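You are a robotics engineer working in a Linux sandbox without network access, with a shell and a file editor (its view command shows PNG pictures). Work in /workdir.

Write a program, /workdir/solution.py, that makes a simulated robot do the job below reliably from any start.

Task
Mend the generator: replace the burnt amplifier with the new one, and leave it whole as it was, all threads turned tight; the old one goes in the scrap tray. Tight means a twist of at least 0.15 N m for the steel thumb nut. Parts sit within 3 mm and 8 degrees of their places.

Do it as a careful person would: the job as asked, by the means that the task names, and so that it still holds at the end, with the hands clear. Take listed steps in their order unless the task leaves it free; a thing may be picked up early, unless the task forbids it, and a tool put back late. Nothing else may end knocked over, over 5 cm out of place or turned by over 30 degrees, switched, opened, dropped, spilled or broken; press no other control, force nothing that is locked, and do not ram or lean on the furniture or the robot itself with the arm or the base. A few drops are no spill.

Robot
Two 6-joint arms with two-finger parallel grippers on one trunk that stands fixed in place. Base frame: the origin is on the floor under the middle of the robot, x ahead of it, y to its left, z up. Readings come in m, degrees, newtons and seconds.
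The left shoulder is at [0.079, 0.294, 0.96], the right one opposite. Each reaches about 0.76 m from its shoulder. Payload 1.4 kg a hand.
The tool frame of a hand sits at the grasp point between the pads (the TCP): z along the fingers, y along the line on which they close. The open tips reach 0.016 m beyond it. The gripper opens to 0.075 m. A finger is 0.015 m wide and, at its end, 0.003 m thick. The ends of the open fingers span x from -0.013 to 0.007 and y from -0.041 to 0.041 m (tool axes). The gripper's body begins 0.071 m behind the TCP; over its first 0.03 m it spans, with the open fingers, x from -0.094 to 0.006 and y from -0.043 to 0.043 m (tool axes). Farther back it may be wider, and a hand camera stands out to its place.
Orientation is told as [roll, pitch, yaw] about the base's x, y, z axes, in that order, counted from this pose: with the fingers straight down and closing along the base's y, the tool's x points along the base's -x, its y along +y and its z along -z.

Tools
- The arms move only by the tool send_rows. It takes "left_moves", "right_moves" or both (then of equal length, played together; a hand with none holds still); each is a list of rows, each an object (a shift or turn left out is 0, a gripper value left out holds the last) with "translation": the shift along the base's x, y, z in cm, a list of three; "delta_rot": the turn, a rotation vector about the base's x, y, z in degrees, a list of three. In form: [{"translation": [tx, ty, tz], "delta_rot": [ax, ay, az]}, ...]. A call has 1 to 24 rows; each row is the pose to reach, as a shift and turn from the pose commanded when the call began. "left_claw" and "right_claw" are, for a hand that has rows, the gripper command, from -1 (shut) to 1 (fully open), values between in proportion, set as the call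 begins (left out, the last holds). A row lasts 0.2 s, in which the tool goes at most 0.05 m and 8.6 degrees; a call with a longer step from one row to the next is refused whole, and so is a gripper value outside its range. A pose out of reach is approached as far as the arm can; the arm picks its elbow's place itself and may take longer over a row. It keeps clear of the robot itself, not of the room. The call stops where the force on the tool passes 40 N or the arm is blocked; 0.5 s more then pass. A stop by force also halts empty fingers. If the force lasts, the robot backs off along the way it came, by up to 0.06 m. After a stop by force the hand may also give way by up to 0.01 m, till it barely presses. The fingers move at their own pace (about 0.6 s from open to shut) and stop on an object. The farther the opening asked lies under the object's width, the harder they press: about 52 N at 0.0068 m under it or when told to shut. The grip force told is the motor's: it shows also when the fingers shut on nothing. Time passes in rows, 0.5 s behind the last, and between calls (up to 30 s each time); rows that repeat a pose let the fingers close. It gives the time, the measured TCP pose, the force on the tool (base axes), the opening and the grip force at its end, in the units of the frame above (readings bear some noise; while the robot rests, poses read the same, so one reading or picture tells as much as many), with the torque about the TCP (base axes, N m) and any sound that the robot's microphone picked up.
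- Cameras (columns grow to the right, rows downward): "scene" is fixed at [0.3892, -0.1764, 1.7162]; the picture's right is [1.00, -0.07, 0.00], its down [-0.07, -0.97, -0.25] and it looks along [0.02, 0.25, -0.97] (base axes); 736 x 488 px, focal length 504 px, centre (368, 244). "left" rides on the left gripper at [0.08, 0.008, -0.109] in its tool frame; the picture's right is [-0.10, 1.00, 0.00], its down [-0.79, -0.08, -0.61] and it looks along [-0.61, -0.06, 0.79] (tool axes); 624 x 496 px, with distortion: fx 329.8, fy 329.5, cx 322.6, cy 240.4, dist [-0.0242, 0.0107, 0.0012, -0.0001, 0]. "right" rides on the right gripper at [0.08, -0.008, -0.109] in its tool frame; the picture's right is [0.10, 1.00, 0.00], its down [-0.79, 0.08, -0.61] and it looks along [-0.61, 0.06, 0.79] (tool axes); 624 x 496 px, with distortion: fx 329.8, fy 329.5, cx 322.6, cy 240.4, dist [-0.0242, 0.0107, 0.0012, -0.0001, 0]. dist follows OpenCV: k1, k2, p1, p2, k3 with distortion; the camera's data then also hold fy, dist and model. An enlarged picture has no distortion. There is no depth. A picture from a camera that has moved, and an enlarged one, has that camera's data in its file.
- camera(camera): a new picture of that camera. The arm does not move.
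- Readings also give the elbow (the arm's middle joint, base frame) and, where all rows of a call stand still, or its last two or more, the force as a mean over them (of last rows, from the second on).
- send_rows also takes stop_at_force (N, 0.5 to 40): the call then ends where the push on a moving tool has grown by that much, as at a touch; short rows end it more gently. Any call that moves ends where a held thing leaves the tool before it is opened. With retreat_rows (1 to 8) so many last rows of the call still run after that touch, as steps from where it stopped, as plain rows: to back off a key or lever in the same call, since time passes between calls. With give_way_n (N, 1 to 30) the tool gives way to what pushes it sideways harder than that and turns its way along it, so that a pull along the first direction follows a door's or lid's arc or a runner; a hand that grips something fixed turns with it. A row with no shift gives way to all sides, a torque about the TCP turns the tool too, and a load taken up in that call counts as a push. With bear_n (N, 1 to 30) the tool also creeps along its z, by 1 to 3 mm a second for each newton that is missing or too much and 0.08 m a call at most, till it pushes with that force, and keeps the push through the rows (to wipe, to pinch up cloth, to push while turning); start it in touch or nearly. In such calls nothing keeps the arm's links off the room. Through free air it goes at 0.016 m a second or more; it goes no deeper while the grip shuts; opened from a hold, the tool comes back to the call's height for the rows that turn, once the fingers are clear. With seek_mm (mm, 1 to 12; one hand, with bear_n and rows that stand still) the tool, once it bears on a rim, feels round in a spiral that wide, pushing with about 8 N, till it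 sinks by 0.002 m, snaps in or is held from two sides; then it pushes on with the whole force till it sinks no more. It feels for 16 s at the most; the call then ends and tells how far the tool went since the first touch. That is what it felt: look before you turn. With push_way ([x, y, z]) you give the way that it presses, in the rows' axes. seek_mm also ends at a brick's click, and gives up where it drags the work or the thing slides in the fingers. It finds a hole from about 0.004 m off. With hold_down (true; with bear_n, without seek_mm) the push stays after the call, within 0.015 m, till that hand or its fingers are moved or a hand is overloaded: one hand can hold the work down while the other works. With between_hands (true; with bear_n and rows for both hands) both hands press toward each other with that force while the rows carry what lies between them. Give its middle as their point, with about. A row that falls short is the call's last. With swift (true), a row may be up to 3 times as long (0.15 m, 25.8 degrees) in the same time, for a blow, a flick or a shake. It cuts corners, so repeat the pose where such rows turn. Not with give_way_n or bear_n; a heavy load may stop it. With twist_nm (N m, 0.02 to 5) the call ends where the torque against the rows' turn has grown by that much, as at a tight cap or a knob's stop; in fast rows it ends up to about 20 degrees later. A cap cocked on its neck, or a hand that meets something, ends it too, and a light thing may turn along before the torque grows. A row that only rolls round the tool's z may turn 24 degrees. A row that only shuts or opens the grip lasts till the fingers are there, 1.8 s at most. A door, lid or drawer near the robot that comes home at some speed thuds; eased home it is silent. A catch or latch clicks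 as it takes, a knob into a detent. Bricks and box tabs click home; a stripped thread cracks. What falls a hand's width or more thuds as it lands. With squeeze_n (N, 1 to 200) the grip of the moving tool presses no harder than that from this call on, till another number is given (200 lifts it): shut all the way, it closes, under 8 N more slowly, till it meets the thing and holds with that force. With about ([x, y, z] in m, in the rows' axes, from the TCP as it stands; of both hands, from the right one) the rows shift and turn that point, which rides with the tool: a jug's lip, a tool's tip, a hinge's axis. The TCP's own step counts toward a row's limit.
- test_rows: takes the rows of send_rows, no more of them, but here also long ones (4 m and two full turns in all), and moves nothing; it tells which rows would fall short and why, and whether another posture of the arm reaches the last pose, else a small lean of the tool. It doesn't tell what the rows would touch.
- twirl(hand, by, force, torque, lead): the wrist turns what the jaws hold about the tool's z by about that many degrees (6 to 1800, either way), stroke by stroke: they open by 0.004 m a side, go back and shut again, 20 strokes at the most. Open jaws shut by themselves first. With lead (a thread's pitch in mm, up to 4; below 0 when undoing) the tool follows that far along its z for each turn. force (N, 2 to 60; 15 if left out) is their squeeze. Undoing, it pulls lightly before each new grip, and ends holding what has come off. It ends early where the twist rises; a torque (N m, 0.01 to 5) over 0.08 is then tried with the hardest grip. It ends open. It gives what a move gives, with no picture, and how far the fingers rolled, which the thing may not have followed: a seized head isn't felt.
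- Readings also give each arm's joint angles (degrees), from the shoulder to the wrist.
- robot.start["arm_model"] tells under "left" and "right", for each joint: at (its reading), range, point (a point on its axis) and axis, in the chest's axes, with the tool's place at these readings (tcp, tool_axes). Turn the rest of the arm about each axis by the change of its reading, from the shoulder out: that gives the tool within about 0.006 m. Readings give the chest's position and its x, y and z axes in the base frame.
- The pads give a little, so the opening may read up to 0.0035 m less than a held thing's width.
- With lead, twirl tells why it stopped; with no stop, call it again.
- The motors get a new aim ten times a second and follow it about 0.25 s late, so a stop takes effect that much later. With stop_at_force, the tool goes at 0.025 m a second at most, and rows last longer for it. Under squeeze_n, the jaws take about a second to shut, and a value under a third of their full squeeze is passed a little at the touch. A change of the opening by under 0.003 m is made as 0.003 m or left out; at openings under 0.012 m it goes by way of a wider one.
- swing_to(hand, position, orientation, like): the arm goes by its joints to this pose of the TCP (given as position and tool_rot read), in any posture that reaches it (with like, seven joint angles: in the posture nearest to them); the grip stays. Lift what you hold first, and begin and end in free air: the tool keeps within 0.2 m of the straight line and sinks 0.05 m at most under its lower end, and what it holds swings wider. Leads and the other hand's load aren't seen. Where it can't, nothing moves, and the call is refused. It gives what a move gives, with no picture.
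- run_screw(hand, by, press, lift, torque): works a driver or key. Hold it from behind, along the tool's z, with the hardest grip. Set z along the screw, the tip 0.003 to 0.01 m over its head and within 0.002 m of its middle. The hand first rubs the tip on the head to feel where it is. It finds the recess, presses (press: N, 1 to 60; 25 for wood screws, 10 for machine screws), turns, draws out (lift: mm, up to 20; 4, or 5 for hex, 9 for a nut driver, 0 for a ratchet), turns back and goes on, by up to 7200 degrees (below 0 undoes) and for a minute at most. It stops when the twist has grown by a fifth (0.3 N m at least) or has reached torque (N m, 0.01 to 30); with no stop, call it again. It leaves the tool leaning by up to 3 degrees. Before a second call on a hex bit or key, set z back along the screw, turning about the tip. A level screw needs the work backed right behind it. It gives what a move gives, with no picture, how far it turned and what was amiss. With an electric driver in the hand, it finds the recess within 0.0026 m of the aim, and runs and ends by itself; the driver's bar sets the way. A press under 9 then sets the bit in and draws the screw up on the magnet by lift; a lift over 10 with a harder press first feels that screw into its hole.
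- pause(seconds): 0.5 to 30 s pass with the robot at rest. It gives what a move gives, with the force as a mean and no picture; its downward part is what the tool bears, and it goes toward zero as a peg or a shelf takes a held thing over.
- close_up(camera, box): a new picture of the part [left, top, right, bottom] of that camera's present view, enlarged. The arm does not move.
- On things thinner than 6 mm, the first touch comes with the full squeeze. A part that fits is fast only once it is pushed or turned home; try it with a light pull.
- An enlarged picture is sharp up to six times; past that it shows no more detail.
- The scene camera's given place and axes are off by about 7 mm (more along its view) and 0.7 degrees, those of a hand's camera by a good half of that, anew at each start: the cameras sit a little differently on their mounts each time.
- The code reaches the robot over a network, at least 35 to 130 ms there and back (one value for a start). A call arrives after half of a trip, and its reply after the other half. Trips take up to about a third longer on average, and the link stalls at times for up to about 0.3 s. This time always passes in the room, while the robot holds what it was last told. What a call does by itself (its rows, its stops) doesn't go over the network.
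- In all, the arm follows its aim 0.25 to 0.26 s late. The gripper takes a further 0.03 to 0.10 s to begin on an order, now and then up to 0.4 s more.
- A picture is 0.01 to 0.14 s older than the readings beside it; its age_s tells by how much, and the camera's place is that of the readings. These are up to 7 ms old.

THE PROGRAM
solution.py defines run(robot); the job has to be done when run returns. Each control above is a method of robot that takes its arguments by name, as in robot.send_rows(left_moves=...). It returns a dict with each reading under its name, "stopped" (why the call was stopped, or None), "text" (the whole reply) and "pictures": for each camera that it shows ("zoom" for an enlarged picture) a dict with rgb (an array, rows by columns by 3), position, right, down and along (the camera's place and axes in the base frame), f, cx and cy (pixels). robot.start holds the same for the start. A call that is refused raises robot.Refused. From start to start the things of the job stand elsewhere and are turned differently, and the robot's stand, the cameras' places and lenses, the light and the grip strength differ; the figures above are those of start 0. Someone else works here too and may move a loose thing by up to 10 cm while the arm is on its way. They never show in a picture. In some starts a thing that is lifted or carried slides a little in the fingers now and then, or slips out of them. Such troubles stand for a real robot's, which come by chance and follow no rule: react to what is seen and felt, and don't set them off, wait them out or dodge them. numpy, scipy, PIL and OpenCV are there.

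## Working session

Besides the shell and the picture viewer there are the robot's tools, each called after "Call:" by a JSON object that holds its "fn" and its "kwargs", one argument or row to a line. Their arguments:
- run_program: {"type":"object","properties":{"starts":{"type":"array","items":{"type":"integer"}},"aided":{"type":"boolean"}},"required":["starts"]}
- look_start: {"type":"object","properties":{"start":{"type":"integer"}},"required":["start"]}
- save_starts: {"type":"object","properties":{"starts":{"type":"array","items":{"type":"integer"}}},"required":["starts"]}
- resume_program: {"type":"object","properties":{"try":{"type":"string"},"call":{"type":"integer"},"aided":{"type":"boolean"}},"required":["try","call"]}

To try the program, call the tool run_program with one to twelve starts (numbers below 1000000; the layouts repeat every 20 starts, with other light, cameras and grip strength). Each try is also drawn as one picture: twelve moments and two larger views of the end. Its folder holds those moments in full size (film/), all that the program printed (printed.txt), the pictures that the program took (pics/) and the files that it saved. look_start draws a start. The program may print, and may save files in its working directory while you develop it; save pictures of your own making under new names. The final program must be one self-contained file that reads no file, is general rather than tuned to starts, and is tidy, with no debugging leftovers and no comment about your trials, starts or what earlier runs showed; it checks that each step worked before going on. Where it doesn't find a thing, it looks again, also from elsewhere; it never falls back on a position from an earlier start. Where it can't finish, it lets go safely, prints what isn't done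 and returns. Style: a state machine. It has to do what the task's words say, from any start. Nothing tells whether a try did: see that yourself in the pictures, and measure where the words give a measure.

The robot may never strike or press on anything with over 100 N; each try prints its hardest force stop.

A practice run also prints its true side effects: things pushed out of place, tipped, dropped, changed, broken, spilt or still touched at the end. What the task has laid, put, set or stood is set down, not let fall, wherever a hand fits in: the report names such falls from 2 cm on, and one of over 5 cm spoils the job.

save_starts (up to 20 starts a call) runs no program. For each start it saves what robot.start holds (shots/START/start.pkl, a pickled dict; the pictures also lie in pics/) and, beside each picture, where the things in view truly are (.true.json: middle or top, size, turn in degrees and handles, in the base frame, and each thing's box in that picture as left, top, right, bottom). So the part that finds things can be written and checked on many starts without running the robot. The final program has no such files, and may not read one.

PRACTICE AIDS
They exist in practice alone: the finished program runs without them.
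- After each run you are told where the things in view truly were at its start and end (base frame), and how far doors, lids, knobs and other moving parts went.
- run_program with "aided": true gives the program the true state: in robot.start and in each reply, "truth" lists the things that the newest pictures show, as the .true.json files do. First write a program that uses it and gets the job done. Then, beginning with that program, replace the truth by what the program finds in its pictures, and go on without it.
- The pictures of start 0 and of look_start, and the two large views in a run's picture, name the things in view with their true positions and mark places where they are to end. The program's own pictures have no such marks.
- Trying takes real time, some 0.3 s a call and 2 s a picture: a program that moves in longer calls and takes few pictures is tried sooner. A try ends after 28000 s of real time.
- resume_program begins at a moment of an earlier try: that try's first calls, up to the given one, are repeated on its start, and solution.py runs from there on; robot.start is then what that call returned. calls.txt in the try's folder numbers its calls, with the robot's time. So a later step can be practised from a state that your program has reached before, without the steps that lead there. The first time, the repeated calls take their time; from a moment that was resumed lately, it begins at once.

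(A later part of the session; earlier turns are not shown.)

```bash
cd /workdir && cat src/a_geometry.py src/b_shapes.py
```

```text
"""Mends the tone generator: opens it, swaps the burnt amplifier for the new one and closes it.

Lengths are in mm, angles in degrees, poses are 4 x 4 matrices. The world frame has the axes of
the robot's base and z = 0 on the work mat. The origin of a thing is the middle of its underside.
"""
import re
from collections import Counter
from contextlib import suppress
from copy import copy
from dataclasses import dataclass, replace
from enum import Enum
from functools import partial
from heapq import merge
from itertools import chain, combinations, islice, product, zip_longest
from typing import Callable

import cv2
import numpy as np
from scipy.spatial.transform import Rotation

MAT_LEVEL = 746.0           # nominal height of the bench; the hand cameras measure the true one
TRAVEL_HEIGHT = 105.0       # of the grasp point: hand and load pass over everything on the mat
TIP = 16.0                  # the fingertips reach this far beyond the grasp point
UP = np.array([0.0, 0.0, 1.0])
FINGERS_DOWN = np.diag([-1.0, 1.0, -1.0])


class Trouble(Exception):
    """A step did not work out and may be tried again."""


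# ---------------------------------------------------------------------------------- geometry

def turn(vector):
    """Rotation matrices of rotation vectors."""
    vector = np.asarray(vector, float)
    axes = Rotation.from_rotvec(vector.reshape(-1, 3), degrees=True).as_matrix()
    return axes.reshape(vector.shape[:-1] + (3, 3))


def turn_of(axes):
    """Rotation vectors of rotation matrices."""
    vector = Rotation.from_matrix(axes.reshape(-1, 3, 3)).as_rotvec(degrees=True)
    return vector.reshape(axes.shape[:-1])


def frame(place=(0, 0, 0), axes=np.eye(3)):
    place, axes = np.asarray(place, float), np.asarray(axes, float)
    pose = np.zeros(np.broadcast_shapes(place.shape[:-1], axes.shape[:-2]) + (4, 4))
    pose[..., :3, :3], pose[..., :3, 3], pose[..., 3, 3] = axes, place, 1
    return pose


def square_axes(columns):
    u, _, v = np.linalg.svd(np.column_stack(columns))
    return u @ v


def level(place, yaw=0.0):
    return frame(place, turn(np.multiply.outer(yaw, UP)))


def hand_down(place, yaw=0.0):
    return level(place, yaw) @ frame(axes=FINGERS_DOWN)


def raised(pose, by):
    return frame(np.multiply.outer(by, UP)) @ pose


def aloft(pose):
    return raised(pose, np.maximum(TRAVEL_HEIGHT - pose[..., 2, 3], 0))


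def yaw_of(pose):
    """Turn about the vertical, for a level thing as for a hand that points down."""
    return np.degrees(np.arctan2(-pose[..., 0, 1], pose[..., 1, 1]))


def lean_of(pose):
    """How far the z axis is from the vertical."""
    return np.degrees(np.arccos(np.clip(abs(pose[..., 2, 2]), 0, 1)))


def on_mat(pose):
    return level(pose[:3, 3] * (1, 1, 0), yaw_of(pose))


def close_to(pose, others):
    """How many of the others lie at about the same place on the bench."""
    return sum(length((other - pose)[:2, 3]) < 12 for other in others)


def nudge(change):
    """The pose made of three shifts and a rotation vector."""
    return frame(change[..., :3], turn(change[..., 3:]))


def gap(to, start):
    """Shift and rotation vector, in world axes, from one pose to another."""
    axes = to[..., :3, :3] @ np.swapaxes(start[..., :3, :3], -1, -2)
    return np.concatenate([to[..., :3, 3] - start[..., :3, 3], turn_of(axes)], -1)


def moved(pose, change):
    return frame(pose[..., :3, 3] + change[..., :3], turn(change[..., 3:]) @ pose[..., :3, :3])


def carry(pose, points):
    """Points given in the frame of a pose, in the frame that the pose is given in."""
    return np.asarray(points, float) @ np.swapaxes(pose[..., :3, :3], -1, -2) + pose[..., None, :3, 3]


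def box_corners(size):
    return np.array([[x / 2, y / 2, z] for z in (0, 1)
                     for x, y in ((-1, -1), (1, -1), (1, 1), (-1, 1))]) * size


def resting(pose, size):
    """The pose, raised or lowered till a box of that size just touches the floor."""
    return raised(pose, -carry(pose, box_corners(size))[..., 2].min(-1))


invert = np.linalg.inv
length = np.linalg.norm


# ------------------------------------------------------------------------------------ shapes
# An edge is a row of point, outward normal, tangent and the mix of red, green and blue that
# falls when the edge is crossed outwards (zeros: any change of colour).

TEAL, YELLOW, RED, ORANGE, BROWN = (-1, .6, .4), (.5, .5, -1), (1, -1, 0), (1, 0, -1), (.3, -1, 0)
LIGHT, DARK, ANY = (1 / 3,) * 3, (-1 / 3,) * 3, (0, 0, 0)

KNOB_SEATS = [(-30, -28, 40), (30, -28, 40)]
NUT_SEATS = [(-58, 28, 39), (58, 28, 39)]
COVER_SEAT = (0, 0, 36)
AMPLIFIER_SEAT = (0, 16, 12.8)
BOSS = (0, 13)              # the speaker on the cover, by which the cover is held
THREAD_PITCH, THREAD_LENGTH = 0.8, 5.0
TRAY_FLOOR, CASE_FLOOR, COVER_TOP, BOSS_TOP = 4.0, 10.0, 39.0, 53.0
AMPLIFIER_BOXES = np.array([[(-20, -13, 7.5), (20, 13, 9)], [(-12, -12, 9), (12, 12, 21)],     # board, heat sink
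                            [(-15, -9, .7), (-13, 9, 7.5)], [(13, -9, .7), (15, 9, 7.5)],       # blades
                            [(-19, -3, 9), (19, 3, 17)]])                                       # capacitors


def edge_rows(points, normals, tangents, colour):
    return np.hstack(np.broadcast_arrays(points, normals, tangents, np.array(colour, float)))


def line(start, end, normal, colour, count):
    run = np.subtract(end, start, dtype=float)
    points = start + np.outer((np.arange(count) + .5) / count, run)
    return edge_rows(points, np.array(normal, float), run / length(run), colour)


def ring(centre, radius, colour, count):
    angle = np.arange(count) * 2 * np.pi / count
    normals = np.column_stack([np.cos(angle), np.sin(angle), 0 * angle])
    return edge_rows(centre + radius * normals, normals, np.cross(UP, normals), colour)


def rectangle(sides, top, colour, spacing, corner=0.0, eye=None, foot=None):
    """Four edges. With an eye, the outline of a box: the walls that face it end at the foot."""
    rows = []
    for normal in np.array([[1, 0, 0], [0, 1, 0], [-1, 0, 0], [0, -1, 0]]):
        out = abs(normal[:2]) @ sides / 2
        half = sum(sides) / 2 - out - corner
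        middle = normal * out + UP * (foot if eye is not None and eye @ normal > out else top)
        along = np.cross(UP, normal) * half
        rows.append(line(middle - along, middle + along, normal, colour, int(2 * half / spacing) + 1))
    return np.vstack(rows)


def cylinder(radius, low, high, colour, eye, face=False):
    """The outline of a cylinder as seen from the eye; with face, also all round the end that shows."""
    facing, aside = np.arctan2(eye[1], eye[0]), np.arccos(radius / max(length(eye[:2]), radius))
    count = round((high - low) / 1.6 * length(eye[:2]) / length(eye))
    rows = [line(radius * normal + low * UP, radius * normal + high * UP, normal, colour, count)
            for normal in turn(np.outer(np.degrees([facing - aside, facing + aside]), UP))[..., 0]]
    for height, way in ((low, -1), (high, 1)):
        rim = ring((0, 0, height), radius, colour, round(3.6 * radius))
        flank_shows, end_shows = rim[:, 3:6] @ eye > radius, way * (eye[2] - height) > 0
        rim[:, 5] = way
        rows.append(rim[(flank_shows != end_shows) | (face and end_shows)])
    return np.vstack(rows)


def block(corners, colour, eye):
    """The outline of a box, given by its lowest and highest corner, as seen from the eye."""
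    shows, rows = np.array([eye < corners[0], eye > corners[1]]), []
    for axes, sides in product(([1, 2], [2, 0], [0, 1]), product((0, 1), repeat=2)):
        if shows[sides, axes].sum() == 1:
            ends, normal = corners.copy(), np.zeros(3)
            ends[:, axes], normal[axes] = corners[sides, axes], np.subtract(sides, .5) * 2 ** .5
            in_sight = length(np.cross(ends[1] - ends[0], eye)) / length(eye)
            rows.append(line(*ends, normal, colour, round(in_sight / 1.7)))
    return np.vstack(rows)


def clear_of(boxes, rows, eye):
    """The edges beside which the eye looks past all the boxes."""
    spans = np.sort((boxes[:, :, None] - eye) / (rows[:, :3] + 0.5 * rows[:, 3:6] - eye + 1e-9), axis=1)
    return rows[(spans[:, 0].max(-1) > spans[:, 1].min(-1)).all(0)]


def posed(rows, pose):
    axes = pose[:3, :3].T
    return np.hstack([carry(pose, rows[:, :3]), rows[:, 3:6] @ axes, rows[:, 6:9] @ axes, rows[:, 9:]])


def outline_at(pose, outline, eye):
    return posed(outline(carry(invert(pose), [eye])[0]), pose)


def knob_outline(eye):
    return ring((0, 0, 16.3), 8.1, YELLOW, 24)


def nut_outline(eye):
    return np.vstack([ring((0, 0, 14), 12.25, ANY, 50), ring((0, 0, 14), 2.8, DARK, 12)])


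def whole_knob_outline(eye):
    rows, slope = [cylinder(10.75, 0, 15, ANY, eye)], (eye[2] - 8) / length(eye)
    if slope > 0.1:
        rows.append(ring((0, 0, 16.3), 8.1, YELLOW, round(20 + 50 * slope)))
    if slope < -0.3:
        rows.append(ring((0, 0, 0), 3.05, DARK, 20))
    return np.vstack(rows)


def whole_nut_outline(eye):
    rows, slope = [cylinder(12.25, 4, 14, ANY, eye, face=True)], (eye[2] - 7) / length(eye)
    if abs(slope) > 0.3:
        rows.append(ring((0, 0, 14 * (slope > 0)), 2.8, DARK, 24))
    if -0.7 < slope < 0.3:
        hub = ring((0, 0, 0), 6.9, ANY, 30)
        rows.append(hub[hub[:, 3:6] @ eye > 0])
    return np.vstack(rows)


def cover_outline(eye):
    return rectangle((150, 104), 3, TEAL, 4, corner=4, eye=eye, foot=1.2)


def whole_cover_outline(eye):
    holes = [ring((x, y, 3), radius, ANY, 8) for seats, radius in ((KNOB_SEATS, 3.5), (NUT_SEATS, 3))
             for x, y, _ in seats]
    return np.vstack([cover_outline(eye), *holes])


def case_outline(eye):
    return np.vstack([rectangle((150, 104), 36, LIGHT, 5, corner=6),
                      rectangle((144, 98), 36, DARK, 5, corner=3)])


def fin_edges(start, end, count):
    """Both edges of each of the seven fins of the heat sink, between two points in y and z."""
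    return np.vstack([line((x + .76 * s, *start), (x + .76 * s, *end), (s, 0, 0), LIGHT, count)
                      for x in np.linspace(-11.23, 11.23, 7) for s in (-1, 1)])


FIN_TOPS, FIN_ENDS = fin_edges((-11, 21), (11, 21), 4), [fin_edges((y, 13), (y, 21), 2) for y in (-11.75, 11.75)]


def amplifier_outline(eye, board=RED):
    low = np.vstack([rectangle((40, 26), 9.2, board, 2, corner=2)]
                    + [ring((x, 0, 17.2), 3.18, ANY, 16) for x in (-16, 16)])
    sight = (eye - low[:, :3]) / (eye[2] - low[:, 2:3])
    behind_sink = [abs(low[:, :2] + sight[:, :2] * share * (21 - low[:, 2:3])).max(1) < 12.5
                   for share in (.3, .6, 1)]
    return np.vstack([FIN_TOPS, low[~np.any(behind_sink, 0)]])


def whole_amplifier_outline(eye):
    sight = eye / length(eye)
    body = np.vstack([block(box, BROWN, eye) for box in AMPLIFIER_BOXES[:2]])
    blades = np.vstack([block(box, YELLOW, eye) for box in AMPLIFIER_BOXES[2:4]])
    rows = [clear_of(AMPLIFIER_BOXES, body, eye), blades if sight[2] < 0 else clear_of(AMPLIFIER_BOXES, blades, eye)]
    if sight[2] > 0.3:
        rows.append(FIN_TOPS)
    if abs(sight[1]) > max(0.5, -sight[2]):
        rows.append(FIN_ENDS[int(sight[1] > 0)])
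    return np.vstack(rows)


def tray_outline(eye):
    return rectangle((96, 86), 24, ORANGE, 4, corner=8, eye=eye, foot=0)


def finger_outline(opening):
    rows = []
    for s in (-1, 1):
        tip, heel, blade, outer_tip, knuckle, root = np.array([
            [5.57, 0, 16], [-5.45, 0, 16], [-24.38, 0, -7.4], [6.23, 2.54, 16], [7.2, 6.86, -12.5],
            [7.2, 24.04, -53.4]]) * (1, s, 1) + (0, s * opening / 2, 0)
        for a, b, normal, count, margin in (
                (tip, heel, (0, -s, 0), 10, .1), (heel, blade, (0, -s, 0), 16, .06),
                (outer_tip, knuckle, (0, s, 0), 20, .08), (knuckle, root, (0, s, 0), 16, .13),
                (tip, outer_tip, UP, 4, .25)):
            rows.append(line(a + margin * (b - a), b - margin * (b - a), normal, DARK, count))
    return np.vstack(rows)


def hand_solids(opening):
    """Corners of convex pieces that hold the two fingers and the gripper's body (tool frame)."""
    blade = np.array([[6, 0, 16], [6, 3, 16], [-6, 0, 16], [-6, 3, 16], [7, 7, -12], [7, 0, -12],
                      [-25, 0, -7], [-25, 6, -7]])
    root = np.array([[7, 7, -12], [7, 0, -12], [-25, 0, -7], [-25, 6, -7], [7, 25, -53], [7, 0, -70],
                     [7, 25, -70], [-50, 0, -43], [-50, 20, -43]])
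    body = np.array([[x, y, z] for x in (-94, 8) for y in (-58, 58) for z in (-60, -95)])
    return [(piece + (0, opening / 2, 0)) * (1, s, 1) for piece in (blade, root) for s in (-1, 1)] + [body]


def hand_points(opening):
    """Points all over the fingers, the gripper's body and the camera (tool frame)."""
    camera = box_corners((44, 60, 44)) + (80, 0, -131)
    return np.array([a + share * (b - a) for solid in (*hand_solids(opening), camera)
                     for a, b in combinations(solid, 2) for share in (0, 1 / 3, 2 / 3, 1)])


def post(place, width, height):
    return (*place[:2], 0), (width, width, height), width / 2


def walls(x, y, height):
    return [piece for s in (-1, 1) for piece in (((s * (x / 2 - 2), 0, 0), (4, y, height), 0),
                                                 ((0, s * (y / 2 - 2), 0), (x, 4, height), 0))]


@dataclass
class Kind:
    """How one kind of thing looks, is held and goes into its seat."""
    size: tuple
    period: float           # the turn after which it looks the same; 0 if it is round
    outline: Callable       # eye -> edges, for the exact pose
    patches: np.ndarray     # edges whose two sides are compared in the coarse search
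    span: float             # the distance of these two sides from the edge
    solids: list            # place, size and corner radius of the pieces that a hand keeps clear of
    reach: float = 3.0      # how far from a guess its edges are looked for
    rough: float = 0.25     # how far its true edges may lie from the outline
    aliases: tuple = ((0, 0, 0),)   # shifts and turns by which a coarse search may be misled
    likeness: float = 0.55      # the share of its edges that must match when it is searched for
    hold: tuple = (0, 0, 0)     # where the grasp point goes
    yaws: tuple = tuple(range(0, 360, 15))      # from which the fingers can shut on it
    width: float = 0.0          # between the fingers
    slack: float = 3.0          # by how much it may be narrower
    entry: float = 0.0          # the height over its seat at which it meets its studs or sockets
    play: float = 1.0           # how far aside it may be there and still slide in
    lead: float = 3.0           # how much deeper than that a light push takes it if it has found them
    rest: float = 0.0           # the height over its seat down to which it can be pushed
    push: float = 0.0           # N that take it there
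    snaps: bool = False         # whether it is a push fit
    attitudes: tuple = ()       # the ways in which it may lie after a fall, each a kind of its own
    tilt: float = 0.0           # of such a kind: how far it has toppled about its y axis
    slants: tuple = ()          # by how much it may lean on something besides
    crosswise: object = None    # the same again, but taken by its other two sides

    @property
    def opening(self):
        return self.width + 18

    def fills(self, opening):
        return -self.slack < opening - self.width < 3

    def postures(self):
        """The poses in which it may rest on a floor at the origin."""
        slants = [0 * UP] + [slant * turn(way * UP)[0] for slant, way in product(self.slants, range(0, 360, 45))]
        poses = frame(axes=turn(slants))[:, None] @ level((0, 0, 0), np.arange(0, self.period or 1, 12))
        return resting(poses.reshape(-1, 4, 4), self.size)

    def sketch(self, eye):
        """Edges that tell roughly how it lies, and the distance at which their two sides are compared."""
        return (self.patches, self.span) if self.size[0] > 50 else (self.outline(eye), 0.65 * self.reach)


def toppled(kind, place, tilt, spin=0, **changes):
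    """A kind that has been spun about its z axis, tilted about y, and has its old origin at that place."""
    pose = frame(place, turn((0, tilt, 0)) @ turn(spin * UP))
    return replace(kind, tilt=tilt, outline=partial(outline_at, pose, kind.outline), **changes)


def round_attitudes(kind, outline, body, colour, underside):
    """A round part upright, on its side and upside down; body: the two ends of its widest piece."""
    kind = replace(kind, outline=outline, reach=2, rough=0.5, slants=(20, 40, 60))
    radius, height, waist = kind.width / 2, kind.size[2], np.mean(body)
    side = toppled(kind, (-waist, 0, radius), 90, period=360, size=(2 * waist, *kind.size[:2]), slants=(),
                   yaws=(0, 90, 180, 270), slack=kind.width - np.ptp(body) + 3, span=3,
                   patches=rectangle((np.ptp(body) + 2, kind.width), radius, colour, 4))
    return kind, side, toppled(kind, (0, 0, height), 180, patches=underside)


def amplifier_attitudes(kind):
    """An amplifier upright, on its long side and upside down. It is set up by the ends of its board."""
    kind = replace(kind, outline=whole_amplifier_outline, reach=3, rough=0.5, aliases=((0, 0, 0),), likeness=0.42,
                   slants=(25, 50), patches=rectangle((36, 24), 12, BROWN, 6), span=7)
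    by_ends = replace(kind, width=40, slack=14, hold=(0, 0, 23))
    side = toppled(by_ends, (-8.3, 0, 13), 90, 90, period=360, size=(21, 40, 26),
                   patches=rectangle((16, 34), 13, BROWN, 6))
    inverted = toppled(by_ends, (0, 0, 21), 180, yaws=(90, 270))
    return (replace(kind, crosswise=replace(by_ends, yaws=(90, 270), hold=(0, 0, 20))), side,
            replace(inverted, crosswise=replace(inverted, yaws=(0, 180), width=26, slack=5, tilt=0)))


AMPLIFIER_ENDS = np.vstack(
    [line((20 * s, -10, 9), (20 * s, 10, 9), (s, 0, 0), RED, 4) for s in (-1, 1)]
    + [line((14 * s, 13 * t, 9), (19 * s, 13 * t, 9), (0, t, 0), RED, 2) for s in (-1, 1) for t in (-1, 1)]
    + [line((12.5 * s, 6 * t, 9), (12.5 * s, 12 * t, 9), (-s, 0, 0), RED, 1) for s in (-1, 1) for t in (-1, 1)])
COVER_PATCHES = np.vstack([rectangle((150, 104), 3, TEAL, 14, corner=8), ring((*BOSS, 17), 21, np.negative(TEAL), 16)])
NUT_PATCHES = np.vstack([ring((0, 0, 14), 12.3, ANY, 16), ring((0, 0, 14), 2.8, DARK, 6)])
NUT_UNDERSIDE = np.vstack([ring((0, 0, 7), 13, ANY, 14), ring((0, 0, 14), 2.8, DARK, 8)])
CASE_PATCHES = np.vstack([rectangle(sides, 36, DARK, 12) for sides in ((144, 98), (139, 93))])
CASE_SOLIDS = [*walls(150, 104, 36), *(post(seat, 8, 53) for seat in KNOB_SEATS + NUT_SEATS),
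               *(post(seat, 16, 22) for seat in KNOB_SEATS), *(((x, 16, 0), (6, 22, 17), 0) for x in (-13, 13))]

KNOB = Kind((22, 22, 16.3), 0, knob_outline, ring((0, 0, 16.3), 8.1, YELLOW, 12), 3, [post((0, 0), 22, 16.3)],
            hold=(0, 0, 19), width=20.5, entry=11, push=16, snaps=True)
NUT = Kind((25, 25, 14), 0, nut_outline, NUT_PATCHES, 2, [post((0, 0), 25, 14)], rough=0.5,
           hold=(0, 0, 19), width=23.8, entry=12, rest=THREAD_LENGTH, push=3)
COVER = Kind((150, 104, 17), 360, cover_outline, COVER_PATCHES, 7, [post(BOSS, 48, 14)], reach=6,
             hold=(*BOSS, 22), width=46.8, entry=15, play=1.5, push=3)
NEW_AMPLIFIER = Kind((40, 26, 21), 180, amplifier_outline, AMPLIFIER_ENDS, 3, [((0, 0, 0), (40, 26, 21), 0)],
                     reach=1.5, aliases=tuple((x, 0, 0) for x in (0, -2, 2, -4, 4)),
                     hold=(0, 0, 26.5), yaws=(0, 180), width=23.5,
                     entry=6.4, play=0.8, lead=0.6, push=17, snaps=True)
BURNT_AMPLIFIER = replace(NEW_AMPLIFIER, outline=partial(amplifier_outline, board=DARK),
                          patches=rectangle((42, 28), 10, DARK, 6), span=5)
OPEN_CASE = Kind((150, 104, 57), 180, case_outline, CASE_PATCHES, 4, CASE_SOLIDS, reach=8,
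                 hold=(*BOSS, 58), width=46.8)
TRAY = Kind((96, 86, 24), 180, tray_outline, rectangle((96, 86), 12, ORANGE, 12, corner=8), 10, walls(96, 86, 24),
            reach=8, rough=1, aliases=tuple(product((0, -9, 9), (0, -9, 9), (0, 90))), likeness=0.8)
KNOB.attitudes = round_attitudes(KNOB, whole_knob_outline, (0, 15), DARK, ring((0, 0, 9), 11.25, DARK, 16))
NUT.attitudes = round_attitudes(NUT, whole_nut_outline, (4, 14), ANY, NUT_UNDERSIDE)
COVER.attitudes = (replace(COVER, outline=whole_cover_outline, slants=(12, 24, 36)),)
NEW_AMPLIFIER.attitudes = BURNT_AMPLIFIER.attitudes = amplifier_attitudes(NEW_AMPLIFIER)
```

```bash
cd /workdir && cat src/c_vision.py
```

```text
# ------------------------------------------------------------------------------------ vision

class Picture:
    """A picture, the pose of its camera and the pixels that the hand hides."""

    def __init__(self, data):
        self.image = cv2.GaussianBlur(np.asarray(data["rgb"], np.float32), (0, 0), 0.7)
        self.size = np.array(self.image.shape[1::-1])
        self.focal = np.array([data["f"], data.get("fy", data["f"])])
        self.centre = np.array([data["cx"], data["cy"]]) - 0.5
        self.distortion = data.get("dist", np.zeros(5))
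        self.pose = frame(1000 * np.array(data["position"]) - MAT_LEVEL * UP,
                          square_axes([data["right"], data["down"], data["along"]]))
        self.hidden = np.zeros(self.image.shape[:2], np.uint8)

    def pixels(self, points):
        """Where points of the world lie in the picture."""
        local = (points - self.pose[:3, 3]) @ self.pose[:3, :3]
        x, y = np.moveaxis(local[..., :2] / np.maximum(local[..., 2:], 1), -1, 0)
        k1, k2, p1, p2, k3 = self.distortion
        r2 = np.minimum(x * x + y * y, 2.5)
        scale = 1 + r2 * (k1 + r2 * (k2 + r2 * k3))
        bent = np.stack([x * scale + 2 * p1 * x * y + p2 * (r2 + 2 * x * x),
                         y * scale + p1 * (r2 + 2 * y * y) + 2 * p2 * x * y], -1)
        return np.clip(bent * self.focal + self.centre, -2e4, 2e4)

    def box_round(self, points, margin):
        """The part of the picture, in its own proportions, that holds the points."""
        pixels = self.pixels(points)
        low, high = pixels.min(0) - margin, pixels.max(0) + margin
        half = self.size / 2 * np.clip(((high - low) / self.size).max(), 1 / 6, 1)
        middle = np.clip((low + high) / 2, half, self.size - half)
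        return [int(round(v)) for v in (*(middle - half), *(middle + half))]

    def hide(self, solid):
        hull = cv2.convexHull(np.round(self.pixels(solid)).astype(np.int32))
        cv2.fillConvexPoly(self.hidden, hull, 1)
        cv2.polylines(self.hidden, [hull], True, 1, 5)

    def without(self, solids):
        picture = copy(self)
        picture.hidden = self.hidden.copy()
        for solid in solids:
            picture.hide(solid)
        return picture

    def shows(self, pixels):
        inside = ((pixels > 3) & (pixels < self.size - 4)).all(-1)
        column, row = np.moveaxis(np.clip(np.round(pixels).astype(int), 0, self.size - 1), -1, 0)
        return inside & (self.hidden[row, column] == 0)

    def colours(self, pixels):
        x, y = np.moveaxis(pixels.astype(np.float32), -1, 0)
        return cv2.remap(self.image, x, y, cv2.INTER_LINEAR, borderMode=cv2.BORDER_REPLICATE)

    def squarely(self, points):
        """Logarithms of the colours at a grid of points; NaN where they are not in view."""
        pixels = self.pixels(points)
        return np.where(self.shows(pixels)[..., None], np.log(self.colours(pixels) + 6), np.nan)


def grid(cells, step):
    """Level points round the origin, indexed by y and x."""
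    offsets = np.arange(-cells, cells + 1) * float(step)
    return np.stack([*np.meshgrid(offsets, offsets), np.zeros((len(offsets),) * 2)], -1)


def smoothed(marks, operation):
    return cv2.morphologyEx(marks.astype(np.uint8), operation, np.ones((3, 3), np.uint8)) > 0


def search(picture, kind, around, radius, yaws, handicap=lambda places: 0):
    """Slides and turns a shape in the plane of a pose; yields scores and their poses, the best first."""
    patches, span, step = kind.patches, kind.span, kind.span / 2
    cells = int(radius / step)
    border = int((length(patches[:, :2], axis=1).max() + span) / step) + 2
    planes = {z: picture.squarely(carry(around, grid(cells + border, step) + z * UP)) for z in set(patches[:, 2])}
    layers = {key: planes[key[0]] @ np.float32(key[1:]) if any(key[1:]) else planes[key[0]]
              for key in {(row[2], *row[9:]) for row in patches}}
    places = grid(cells, step)
    best, best_yaw = np.full(places.shape[:2], -np.inf), np.zeros(places.shape[:2])
    for yaw in yaws if kind.period else (0,):
        sides = [np.round((patches[:, :3] + s * span * patches[:, 3:6]) @ turn(yaw * UP).T / step)
                 .astype(int)[:, :2] + border for s in (-1, 1)]
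        total = np.zeros(places.shape[:2], np.float32)
        for row, *spots in zip(patches, *sides, np.roll(sides[1], 1, 0)):
            inner, outer, beside = (layers[(row[2], *row[9:])][y:y + len(places), x:x + len(places)] for x, y in spots)
            contrast = inner - outer
            if not row[9:].any():
                contrast = length(contrast, axis=2) - length(outer - beside, axis=2)
            total += np.nan_to_num(np.tanh(2.5 * contrast), copy=False)
        best_yaw[total > best], best = yaw, np.maximum(best, total)
    scores = best / len(patches) - handicap(carry(around, places))
    while True:
        cell = np.unravel_index(scores.argmax(), scores.shape)
        yield scores[cell], around @ level(places[cell], best_yaw[cell])
        scores[length(places - places[cell], axis=-1) < kind.size[1] / 2] = -np.inf


def project_edges(picture, pose, edges):
    """For each edge of a shape: its pixel, and the directions along it and outwards across it."""
    pixels, ahead, outside = (picture.pixels(carry(pose, edges[:, :3] + 0.1 * way))
                              for way in (0, edges[:, 6:9], edges[:, 3:6]))
    along = (ahead - pixels) / (length(ahead - pixels, axis=1, keepdims=True) + 1e-9)
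    across = along[:, ::-1] * (1, -1)
    return pixels, along, across * np.sign((across * (outside - pixels)).sum(1, keepdims=True))


def slide(picture, kind, pose):
    """Slides a shape across the view, whichever way it lies; gives the best score and the pose for it."""
    edges, span = kind.sketch(carry(invert(pose), [picture.pose[:3, 3]])[0])
    pixels, _, across = project_edges(picture, pose, edges)
    scale = picture.focal[0] / carry(invert(picture.pose), [pose[:3, 3]])[0, 2]
    shifts = grid(11, span).reshape(-1, 3)
    inner, outer = (picture.colours(pixels[:, None] + scale * (shifts[:, :2] + s * span * across[:, None])) + 6
                    for s in (-1, 1))
    fall = np.log(inner / outer)
    contrast = np.where(edges[:, 9:].any(1)[:, None], (fall * edges[:, None, 9:]).sum(2), length(fall, axis=2))
    scores = np.tanh(2.5 * contrast).mean(0)
    return scores.max(), frame(picture.pose[:3, :3] @ shifts[scores.argmax()]) @ pose


def trace_edges(picture, pose, edges, reach):
    """For each edge of a shape: the best match across it, that direction, and whether one was found."""
    pixels, along, across = project_edges(picture, pose, edges)
    offsets = np.arange(-reach - 2, reach + 2.01, 0.5)
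    samples = pixels[:, None] + offsets[:, None] * across[:, None]
    profile = sum(picture.colours(samples + side * along[:, None]) for side in (-1.5, 0, 1.5)) / 3
    fall, offsets = profile[:, :-4] - profile[:, 4:], offsets[2:-2]
    strength = np.where(edges[:, 9:].any(1)[:, None], (fall * edges[:, None, 9:]).sum(2),
                        length(fall, axis=2) / 1.7)
    peak = (strength >= np.roll(strength, 1, 1)) & (strength > np.roll(strength, -1, 1))
    merit = (peak * strength * np.exp(-0.5 * (offsets / reach) ** 2))[:, 2:-2]
    best, each = merit.argmax(1) + 2, np.arange(len(edges))
    before, top, after = (strength[each, best + k] for k in (-2, 0, 2))
    offset = offsets[best] + np.clip(0.5 * (before - after) / np.minimum(before - 2 * top + after, -1e-6), -1, 1)
    matches = pixels + offset[:, None] * across
    return matches, across, (merit.max(1) > 4) & picture.shows(matches)


@dataclass
class Fit:
    pose: np.ndarray
    matched: float          # share of the edges in view that lie on an edge of the picture
    seen: float             # share of the edges that are in view
    pinned: float           # share that matches in the direction in which the edges hold it least

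    @property
    def good(self):
        return self.matched > 0.55 and self.seen > 0.25

    @property
    def merit(self):
        return self.matched * self.seen ** 0.3

    @property
    def certainty(self):
        """Stricter than the merit: a few parallel lines, which many things have, count for little."""
        return (self.matched + min(self.matched, self.pinned)) / 2 * self.seen ** 0.4


def fit(picture, outline, guess, reach, doubt, rough=0.25):
    """Fits a shape to the picture's edges.

    reach: how far (mm) its edges may lie from the guess. doubt: how far each of the three shifts
    and three turns, in the shape's own axes, is expected to be off.
    """
    scale = picture.focal[0] / length(picture.pose[:3, 3] - guess[:3, 3])
    grain = max(1.0, rough * scale)
    prior = np.diag(1 / np.square(np.array(doubt, float)))
    change, pose = np.zeros(6), guess
    trials = np.vstack([np.zeros(6), 1e-3 * np.eye(6)])
    for span in np.geomspace(max(reach * scale, 2 * grain), 2 * grain, 6):
        edges = outline(carry(invert(pose), picture.pose[None, :3, 3])[0])
        matches, across, found = trace_edges(picture, pose, edges, span)
        for sharpness in (2, 3, 4, 5):
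            pixels = picture.pixels(carry(guess @ nudge(change + trials), edges[:, :3]))
            misses = ((pixels - matches) * across).sum(2)
            slopes = (misses[1:] - misses[0]) / 1e-3
            weights = found / (1 + (misses[0] / max(0.6 * grain, span / sharpness)) ** 2) ** 2 / grain ** 2
            change = change - np.linalg.solve((slopes * weights) @ slopes.T + prior,
                                              slopes @ (weights * misses[0]) + prior @ change)
        pose = guess @ nudge(change)
    in_view = picture.shows(pixels[0])
    hits = found & in_view & (abs(misses[0]) < grain)
    firmness = [np.linalg.eigvalsh(across[some].T @ across[some])[0] for some in (hits, in_view)]
    return Fit(pose, hits.sum() / max(in_view.sum(), 1), in_view.mean(), firmness[0] / max(firmness[1], 1))
```

```bash
cd /workdir && cat src/d_arm.py src/f_plan.py
```

```text
# --------------------------------------------------------------------------------------- arm

class Arm:
    """One soft arm, with a model of where its hand truly is that its camera keeps up to date."""

    JOINTS = [0, 1, 3, 4, 5, 6]
    FRICTION = np.array([.3, .9, -.75, .55, .45, .5])       # the lag at which each joint sticks
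    STIFFNESS = np.radians([80, 80, 80, 10, 10, 10])        # N m for a degree
    # Offsets of the joints, of the arm's foot and of the tool: first doubt, and drift per look.
    DOUBT = np.array([1, 1, 1, 3, 2, 2, 25, 25, 12, .6, .6, 3, 2, 1, 3, .3, .3, .3])
    DRIFT = np.array([.03] * 6 + [.3, .3, .1, .01, .01, .03] + [0] * 6)
    WRIST = [(-44, 0, -110), (-44, 0, -200)]                # in the tool frame
    BODY = 255.0                # the wrist stays beyond this x, clear of the robot's body
    NEAREST = 190.0             # that the grasp point comes to the arm's foot

    def __init__(self, robot, side):
        self.robot, self.side = robot, side
        start, model = robot.start, robot.start["arm_model"][side]
        chest = frame(1000 * np.array(start["chest position"]) - MAT_LEVEL * UP, square_axes(start["chest axes"]))
        self.pivots = carry(chest, 1000 * np.array(model["point"])[self.JOINTS])
        axes = np.array(model["axis"])[self.JOINTS] @ chest[:3, :3].T
        self.axes = axes / length(axes, axis=1, keepdims=True)
        self.zero = np.array(model["at"])[self.JOINTS]
        self.tool = chest @ frame(1000 * np.array(model["tcp"]), square_axes(model["tool_axes"]))
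        self.limits = np.array(model["range"])[self.JOINTS].T
        self.foot = self.pivots[0, :2]
        self.take_reading(start)
        self.command = self.read                    # as the robot counts it
        self.sag = np.zeros(6)                      # of the reading from the command
        self.mount = invert(self.read) @ Picture(start["pictures"][side]).pose
        self.mount_checked = False
        self.offsets = np.zeros(18)
        self.covariance = np.diag(self.DOUBT ** 2)
        self.remainder = np.eye(4)                  # what the offsets left of the last look
        self.looks = 0
        self.held = None
        self.whole_view = None
        self.heard = set()
        self.refused = []                           # goals that the arm turned out not to reach

    def take_reading(self, reply):
        value = lambda name: np.array(reply[f"{self.side}_{name}"], float)
        axes = Rotation.from_euler("xyz", value("tool_rot"), degrees=True).as_matrix() @ FINGERS_DOWN
        self.read = frame(1000 * value("position") - MAT_LEVEL * UP, axes)
        self.joints = value("joint angles")[self.JOINTS]
        self.opening = 1000 * float(value("opening"))
        self.force, self.torque = value("contact_force"), value("moment")

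    # ---- kinematics, for any number of postures at once

    def chain(self, joints):
        """The tool's pose, and its change (shift, turn) for a degree of each joint."""
        link, pivots, axes = np.eye(4), [], []
        for k, (pivot, axis) in enumerate(zip(self.pivots, self.axes)):
            spin = turn((joints[..., k, None] - self.zero[k]) * axis)
            link = link @ frame(pivot - spin @ pivot, spin)
            pivots.append(link[..., :3, :3] @ pivot + link[..., :3, 3])
            axes.append(link[..., :3, :3] @ axis)
        tool, pivots, axes = link @ self.tool, np.stack(pivots, -2), np.stack(axes, -2)
        return tool, np.concatenate([np.radians(np.cross(axes, tool[..., None, :3, 3] - pivots)), axes], -1)

    def posture(self, poses):
        """Joint angles for poses, and how far each is from the end of the arm's range."""
        bearing = self.bearing(poses[..., :3, 3])
        roll = (yaw_of(poses) - bearing + 180) % 360 - 180
        joints = np.stack(np.broadcast_arrays(bearing * self.axes[0, 2], 45.0, 85.0, 45.0, 90.0,
                                              roll * np.sign(self.axes[5, 2])), -1)
        weight = np.array([1, 1, 1, 3, 3, 3])
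        for _ in range(14):
            tool, slopes = self.chain(joints)
            slopes, miss = slopes * weight, gap(poses, tool) * weight
            step = np.linalg.solve(slopes @ np.swapaxes(slopes, -1, -2) + 0.01 * np.eye(6),
                                   slopes @ miss[..., None])[..., 0]
            joints = joints + step * 25 / np.maximum(abs(step).max(-1, keepdims=True), 25)
            joints[..., 2] = np.maximum(joints[..., 2], 10)
        room = np.minimum(joints - self.limits[0], self.limits[1] - joints) - (0, 0, 22, 0, 0, 5)
        return joints, np.where(length(miss, axis=-1) < 1, room.min(-1), -90)

    def truly(self, read, joints, offsets):
        slopes = self.chain(joints + offsets[..., :6] / 2)[1]
        bent = moved(read, (offsets[..., None, :6] @ slopes)[..., 0, :])
        return nudge(offsets[..., 6:12]) @ bent @ nudge(offsets[..., 12:])

    @property
    def pose(self):
        """Where the hand truly is."""
        return self.remainder @ self.truly(self.read, self.joints, self.offsets)

    def reading_at(self, poses, rounds=3):
        """What the arm reads when the hand truly is at the poses."""
        read = poses
        for _ in range(rounds):
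            joints = self.posture(read)[0]
            read = read @ invert(self.remainder @ self.truly(read, joints, self.offsets)) @ poses
        return read

    def reach(self, poses):
        """Degrees to spare in the joints, at the poses and over them; and the turn of the wrist."""
        read = self.reading_at(np.array([poses, aloft(poses)]), 1)
        joints, room = self.posture(read)
        barred = length(poses[..., :2, 3] - self.foot, axis=-1) < self.NEAREST
        barred |= carry(read[0], self.WRIST)[..., 0].min(-1) < self.BODY
        for miss in (gap(read[0], goal) for goal in self.refused):
            barred |= (length(miss[..., :2], axis=-1) < 25) & (length(miss[..., 3:], axis=-1) < 20)
        return np.where(barred, -90, room.min(0)), joints[0, ..., 5]

    def bearing(self, places):
        out = places[..., :2] - self.foot
        return np.degrees(np.arctan2(out[..., 1], out[..., 0]))

    def learn(self, seen):
        """Takes in a pose of the hand that its camera measured (an iterated Kalman step)."""
        covariance, before = self.covariance + np.diag(self.DRIFT ** 2), self.offsets
        noise = np.diag(np.square([.8, .8, .8, .25, .25, .25]))
        trials = np.vstack([np.zeros(18), 1e-3 * np.eye(18)])
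        for _ in range(3):
            misses = gap(self.truly(self.read, self.joints, self.offsets + trials), seen)
            slopes = (misses[1:] - misses[0]).T / 1e-3
            gain = covariance @ slopes.T @ invert(slopes @ covariance @ slopes.T + noise)
            self.offsets = before + gain @ (slopes @ (self.offsets - before) - misses[0])
        self.covariance = covariance - gain @ slopes @ covariance
        self.remainder = seen @ invert(self.truly(self.read, self.joints, self.offsets))
        self.looks += 1

    # ---- camera

    def picture(self, around=None):
        """A picture from the hand's camera; with points of the world, an enlarged one of these."""
        if around is None:
            picture = self.whole_view = Picture(self.robot.camera(camera=self.side)["pictures"][self.side])
        else:
            self.whole_view.pose = self.pose @ self.mount
            box = self.whole_view.box_round(around, 12)
            picture = Picture(self.robot.close_up(camera=self.side, box=box)["pictures"]["zoom"])
        if not self.mount_checked:
            picture.pose = self.mount
            fingers = fit(picture, lambda eye: finger_outline(self.opening), np.eye(4), 9, [10] * 3 + [.25] * 3)
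            if not fingers.good:
                raise Trouble(f"the {self.side} camera does not show the fingers clearly")
            self.mount, self.mount_checked = invert(fingers.pose) @ self.mount, True
        picture.pose = self.pose @ self.mount
        for solid in hand_solids(self.opening):
            picture.hide(carry(self.pose, solid))
        return picture

    # ---- motion

    def send(self, commands, opening=None, **options):
        """Plays commands. Tells whether a stop on twist ended them; any other stop is trouble."""
        pace = 3 if options.get("swift") else 1
        commands = self.relieved(np.array(commands))
        commands = [row for start, end in zip([self.command, *commands], commands)
                    for row in self.straight(start, end, 48 * pace, 8.4 * pace)]
        for first in range(0, len(commands), 24):
            part = np.array(commands[first:first + 24])
            rows = [{"translation": list(row[:3] / 10), "delta_rot": list(row[3:])}
                    for row in gap(part, self.command)]
            call = {f"{self.side}_moves": rows, **options}
            if opening is not None and first == 0:
                call[f"{self.side}_claw"] = float(np.clip(opening / 37.5 - 1, -1, 1))
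            reply = self.robot.send_rows(**call)
            self.take_reading(reply)
            self.heard.update(re.findall(r"\w+", " ".join(re.findall(r"heard:(.*)", reply["text"]))))
            short = re.search(r"out of reach.*?row (\d+)", reply["text"])
            if short and not reply["stopped"]:
                self.command = [self.command, *part][int(short[1]) - 1]
                self.refused.append(commands[-1])
                raise Trouble(f"the {self.side} arm does not reach that far")
            self.command = self.read if reply["stopped"] else part[-1]
            if reply["stopped"] and "twist_nm" in options and self.holding:
                return True
            if reply["stopped"]:
                raise Trouble(f"the {self.side} arm stopped: {reply['stopped']}")
        return False

    def relieved(self, commands):
        """The commands, leant outwards where the wrist could not bend far enough for them."""
        leans = np.arange(0, 30, 0.5)
        for k in np.flatnonzero(self.posture(commands)[1] < 0):
            axis = turn(self.bearing(commands[k, :3, 3]) * UP) @ (0, -1, 0)
            trials = moved(commands[k], np.outer(leans, (0, 0, 0, *axis)))
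            commands[k] = trials[(self.posture(trials)[1] > 0).argmax()]
        return commands

    def aim(self, poses, force=0.0):
        """Commands under which the hand rests at the poses, bearing down with that force."""
        read = self.reading_at(poses)
        slopes = self.chain(self.posture(read)[0])[1]
        lag = -np.asarray(force)[..., None] * np.degrees(slopes[..., 2]) / 1000 / self.STIFFNESS
        return moved(read, self.sag + (lag[..., None, :] @ slopes)[..., 0, :])

    def straight(self, start, end, step, angle=8.0):
        change = gap(end, start)
        count = int(max(length(change[:3]) / step, length(change[3:]) / angle)) + 1
        return list(moved(start, np.outer(np.arange(1, count + 1) / count, change)))

    def shaken(self, commands, amounts):
        """Commands with a to and fro in each joint that frees it from its friction."""
        swing = self.FRICTION @ self.chain(self.posture(commands[-1])[0])[1]
        return list(moved(np.array(commands), np.outer(amounts, swing)))

    def ending(self, command, calm):
        amounts = (0, 2, -1.8, 1.6, -1.4, 1.2, -1, .7, 0) if calm else (0,)
        return self.shaken([command] * len(amounts), amounts)

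    def go(self, pose, step=25.0, force=0.0):
        """Straight to a pose."""
        rows = self.straight(self.command, self.aim(pose, force), step)
        self.send(rows + rows[-1:])

    def travel(self, pose, calm=False, opening=None):
        """Up to a safe height, across by the joints, and straight down to a pose."""
        rows, goal = [self.command], self.aim(pose)
        if self.pose[2, 3] < TRAVEL_HEIGHT - 5:
            rows += self.straight(self.command, self.aim(aloft(self.pose)), 25)
        ends = np.array([rows[-1], self.aim(aloft(pose))])
        path = self.chain(np.linspace(*self.posture(ends)[0], 201))[0]
        path = moved(path, np.linspace(*gap(ends, path[[0, -1]]), 201))
        path[:, 2, 3] = np.maximum(path[:, 2, 3], ends[:, 2, 3].min())
        steps, pace = gap(path[1:], path[:-1]), 36 if self.held is None else 20
        effort = np.cumsum(np.maximum(length(steps[:, :3], axis=1) / pace, length(steps[:, 3:], axis=1) / 7.4))
        rows += list(path[1:][np.searchsorted(effort, np.linspace(0, effort[-1], int(effort[-1]) + 2)[1:])])
        rows += [rows[-1]] + self.straight(rows[-1], goal, 25)
        self.send(rows[1:] + self.ending(goal, calm), opening)

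    def ease(self, pose, step=3.0, force=None):
        """Slowly and exactly to a pose close by; gives the miss.

        With a force the hand is meant to bear on something there. In free air the miss corrects
        later aims.
        """
        rows = self.straight(self.command, self.aim(pose, force or 0), step, 3)
        fading = [-1.6, 1.45, -1.3, 1.15, -1, .85, -.6, 0]
        amounts = [1.6 * (-1) ** k for k in range(len(rows))][::-1] + fading
        self.send(self.shaken(rows + rows[-1:] * len(fading), amounts))
        if force is None:
            self.sag += np.clip(gap(self.command, self.read) - self.sag, -8, 8) * (.5, .5, .4, .4, .4, .4)
        return pose[:3, 3] - self.pose[:3, 3]

    def settle(self, pose, within=1.2):
        for _ in range(3):
            if length(self.ease(pose) * (1, 1, .6)) < within:
                break

    def shoulder_stroke(self):
        """Shift and turn of the hand for each degree by which the shoulder alone lowers it."""
        slope = self.chain(self.joints)[1][1]
        return -np.sign(slope[2]) * slope

    def grip(self, opening, squeeze=200):
        self.send([self.command], opening, squeeze_n=squeeze)

    @property
    def holding(self):
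        return self.held is not None and self.held.kind.fills(self.opening)

    def rolling(self, pose, by, step, rise=0.0):
        """Poses that turn the hand about the vertical through its grasp point."""
        shares = np.linspace(0, 1, int(np.ceil(abs(by) / step)) + 1)[1:]
        return moved(pose, np.outer(shares, (0, 0, rise, 0, 0, by)))


# ---------------------------------------------------------------------------------- planning

def grasps(kind):
    """Poses of the hand, in a thing's frame, in which it holds the thing; and for each of them
    those from which it can shut on it, which may also lean a little sideways."""
    yaw, pitch = np.array(list(product(kind.yaws, range(-42, 43, 7))), float).T
    roll = np.array((0, -7, 7, -14, 14) if len(kind.yaws) <= 4 else (0,), float)
    lift = lambda angle, half: np.outer(half * abs(np.sin(np.radians(angle))), UP)
    tips = hand_down(kind.hold - TIP * UP + lift(pitch, 6), yaw) @ frame(axes=turn(np.outer(pitch, (0, 1, 0))))
    slanting = frame(lift(roll, kind.width / 2)) @ tips[:, None] @ frame(axes=turn(np.outer(roll, (1, 0, 0))))
    return tips @ frame(-TIP * UP), slanting @ frame(-TIP * UP)


def tips_over(kind, holds):
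    """Whether, from each hold, a hand that swings through the vertical turns a toppled thing towards standing."""
    return (holds[..., 0, 2] < -0.5) | (lean_of(holds) > 30) & (kind.tilt == 180)


class Planner:
    """Chooses arms, grasps and places by their cost; what cannot be done costs NEVER."""

    NEVER = 1000.0
    RELAY = 45.0                # of laying a thing down on its way and taking it anew
    CROSSBAR = 135.0            # the robot's own beam overhangs the bench up to this x
    WRIST = box_corners((110, 90, 130)) + (-60, 0, -240)        # in the tool frame

    def __init__(self, bench):
        self.bench = bench
        self.failed = []        # poses of the hand in which it did not get hold of a thing

    def obstacles(self, target, seated):
        """Pose, size and corner radius of what stands in the way of a hand at the target."""
        bench = self.bench
        things = [part for part in bench.generator.parts if part.fitted] + ([] if seated else bench.standing())
        return [(bench.pose_of(thing) @ frame(place), size, radius) for thing in things
                if thing is not target and (thing, target) != (bench.cover, bench.generator)
                for place, size, radius in thing.make.solids]

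    def cost(self, arm, poses, target, seated=False):
        """Of taking the open hand down to each of the poses."""
        shape, poses = poses.shape[:-2], poses.reshape(-1, 4, 4)
        costs = np.full(len(poses), self.NEVER)
        near = np.flatnonzero(length(poses[:, :2, 3] - arm.foot, axis=1) < 520 + 5 * lean_of(poses))
        if len(near):
            room, wrist = arm.reach(poses[near])
            near, room, wrist = near[room > 1], room[room > 1], wrist[room > 1]
            costs[near] = (lean_of(poses[near]) + 0.04 * abs(wrist) + np.maximum(8 - room, 0)
                           + self.crowding(poses[near], target, seated))
        return np.minimum(costs, self.NEVER).reshape(shape)

    def crowding(self, poses, target, seated):
        bench = self.bench
        hand = np.unique(hand_points(target.kind.opening).round(), axis=0)
        points = carry(poses, hand)
        over_floor = points[..., 2] - bench.lookup(bench.relief(), points) + 7 - 0.08 * length(hand, axis=1)
        clearance = np.minimum(points[..., 0] - self.CROSSBAR, over_floor).min(-1)
        for pose, size, radius in self.obstacles(target, seated):
            local = carry(invert(pose), points)
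            beside = length(np.maximum(abs(local[..., :2]) - np.array(size[:2]) / 2 + radius, 0), axis=-1) - radius
            clearance = np.minimum(clearance, np.maximum(beside, local[..., 2] - size[2]).min(-1))
        low_over_unknown = ((points[..., 2] < 9) & ~bench.lookup(bench.bare, points)).any(-1)
        hand_out, wrist_out = (bench.lookup(bench.beyond_mat(), each).max(-1)
                               for each in (points, carry(poses, self.WRIST)))
        astray = np.maximum(hand_out - 30, 0) / 5 + np.maximum(wrist_out - 50, 0) * (lean_of(poses) > 15)
        costs = 4 * np.maximum(7 - clearance, 0) + 12 * low_over_unknown + astray
        return np.where(clearance < 1, self.NEVER, costs)

    def setting(self, arm, thing, holds, goals, seated):
        """Cost of setting a thing at each of the goals (poses, penalties) with each hold."""
        costs = np.full((len(holds), len(goals[0])), self.NEVER)
        usable = lean_of(holds) < (6 if seated else 90)
        costs[usable] = self.cost(arm, goals[0] @ holds[usable, None], thing, seated) + goals[1]
        return costs

    def taking(self, thing, arms, onward=None):
        """The best arm and grasp for a thing; onward: for each arm, what each hold costs later."""
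        holds, approaches = grasps(thing.kind)
        usable = lean_of(approaches) < (1 if thing.fitted else 90)
        costs = np.full((len(arms), *usable.shape), self.NEVER)
        poses = self.bench.pose_of(thing) @ approaches[usable]
        in_vain = sum((length(miss[:, :2], axis=1) < 20) & (length(miss[:, 3:], axis=1) < 50)
                      for miss in (gap(poses, pose) for pose in self.failed))
        for cost, arm in zip(costs, arms):
            cost[usable] = self.cost(arm, poses, thing, thing.fitted) + 50 * in_vain
            cost += 8 * (arm is not self.bench.working)
            if onward is not None:
                cost += onward[arm][:, None]
        if costs.min() >= self.NEVER:
            raise Trouble(f"no hand can get at the {thing.name}")
        index, hold, slant = np.unravel_index(costs.argmin(), costs.shape)
        return arms[index], holds[hold], approaches[hold, slant]

    def elbow_room(self, thing, poses, keep_free=()):
        """How much bare mat a thing would have all round it at each of the poses."""
        bench = self.bench
        free = bench.bare.copy()
        for pose, size in [*keep_free, *((other.pose, other.kind.size) for other in bench.standing(but=thing))]:
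            free &= ~bench.footprint(pose, size)
        points = (grid(5, 0.1) * thing.kind.size).reshape(-1, 3)
        return bench.lookup(bench.depth_in(free), carry(poses, points)).min(-1)

    def free_spots(self, thing, margin, yaws, keep_free=()):
        """Poses on the bare mat where a thing has that margin all round."""
        bench = self.bench
        every = np.s_[::2, ::2] if thing.kind.size[0] > 100 else np.s_[::4, ::4]
        places = bench.cells[every][bench.bare[every]]
        spots = level(places[:, None], yaw_of(bench.generator.pose) + np.array(yaws)).reshape(-1, 4, 4)
        return spots[self.elbow_room(thing, spots, keep_free) > margin]

    def parking(self, arm, thing, grasp, onward=()):
        """Where to lay a thing that the arm holds in that grasp: close by, with room round it, and well
        inside the mat if it can roll. onward: ways to take it up again, each an arm, a hold and its later cost."""
        bench, keep_free = self.bench, [(thing.pose, thing.kind.size)] * bool(thing.kind.tilt)
        if thing is not bench.cover and bench.cover.fitted:
            with suppress(Trouble):
                keep_free.append((self.parking(arm, bench.cover, hand_down(COVER.hold)), np.add(COVER.size, 24)))
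        least, ample = (5, 18) if thing is bench.cover else (9, 28)
        spots = self.free_spots(thing, least, range(0, 360, 30), keep_free)
        costs = self.cost(arm, spots @ grasp, thing)
        spots, costs = spots[costs < self.NEVER], costs[costs < self.NEVER]
        if not len(spots):
            raise Trouble(f"there is no room for the {thing.name}")
        costs += sum(length(spots[:, :2, 3] - pose[:2, 3], axis=1) for pose in (bench.generator.pose, arm.pose)) / 20
        costs += 2 * np.maximum(ample - self.elbow_room(thing, spots, keep_free), 0)
        if not thing.make.period:
            costs += np.maximum(100 - bench.lookup(bench.depth_in(bench.beyond_mat() == 0), spots[:, :3, 3]), 0) / 4
        if onward:
            costs += np.min([self.cost(taker, spots @ hold, thing) + later for taker, hold, later in onward], 0)
        return spots[costs.argmin()]

    def tipping(self, arm, thing):
        """Where and how to lay a toppled thing: nearly a quarter turn nearer to standing if it is held
        so, and such that it can be taken for the next one."""
        kind, hold = thing.kind, invert(thing.grip)
        axis = np.cross(hold[:3, 2], -UP)
        for lean in (42, 35) if tips_over(kind, hold) else ():
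            tipped = resting(frame(axes=turn(axis / length(axis) * (lean_of(hold) + lean))), kind.size)
            with suppress(Trouble):
                return self.parking(arm, thing, tipped @ hold, [(arm, hold, 0)] * (kind.tilt == 180)) @ tipped
        holds = grasps(kind)[0]
        holds = holds[tips_over(kind, holds) & (lean_of(holds) > 40)][:4]
        return self.parking(arm, thing, hold, [(arm, each, 0) for each in holds])

    def seats(self, thing):
        """The poses in which a part is at home; a knob is best put back as it was turned."""
        yaws = np.arange(0, 360, thing.kind.period or 30)
        turned = np.minimum(yaws, 360 - yaws) if thing.kind is KNOB else 0 * yaws
        return self.bench.seat_of(thing) @ level((0, 0, 0), yaws), np.minimum(turned, 30)

    def tray_places(self):
        """Poses for the burnt amplifier on the floor of the tray, and what speaks against each."""
        offsets = [(0, 0), (-12, 0), (12, 0), (0, -9), (0, 9)]
        x, y, yaw, tilt = np.array([(*offset, yaw, tilt) for offset, yaw, tilt
                                    in product(offsets, range(0, 360, 30), (0, -11, 11, -22, 22))], float).T
        tipped = resting(frame(axes=turn(np.outer(tilt, (0, 1, 0)))), BURNT_AMPLIFIER.size)
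        places = level(np.column_stack([x, y, 0 * x + TRAY_FLOOR]), yaw) @ tipped
        return on_mat(self.bench.tray.pose) @ places, abs(tilt) / 2 + np.hypot(x, y) / 2

    def stroke_range(self, arm, place):
        """The widest sweep of the hand's yaw about a point."""
        yaws = arm.bearing(place) + np.arange(-130, 131, 2.0)
        barred = np.flatnonzero(np.r_[True, arm.reach(hand_down(place, yaws))[0] < 1, True])
        widest = np.diff(barred).argmax()
        if barred[widest + 1] - barred[widest] < 30:
            raise Trouble("a nut is out of reach")
        return yaws[barred[widest]], yaws[barred[widest + 1] - 2]

    def workplace(self, arm):
        """The nearest pose of the generator at which the arm can turn both nuts freely."""
        generator = self.bench.generator
        spots = np.concatenate([[generator.pose], self.free_spots(generator, 6, [0])])
        away = length(spots[:, :2, 3] - generator.pose[:2, 3], axis=1)
        ways = moved(generator.pose, np.multiply.outer((.25, .5, .75), gap(spots, generator.pose)))
        passable = (away == 0) | (away < 180) & (self.elbow_room(generator, ways).min(0) > 0)
        spots, away = spots[passable], away[passable]
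        places = carry(spots, np.add(NUT_SEATS, NUT.hold))[:, :, None]
        room = arm.reach(hand_down(places, arm.bearing(places) + (-70, 0, 70)))[0].min((1, 2))
        if room[0] > 8:
            return generator.pose
        return spots[np.argmin(away + 20 * np.maximum(16 - room, 0))]
```

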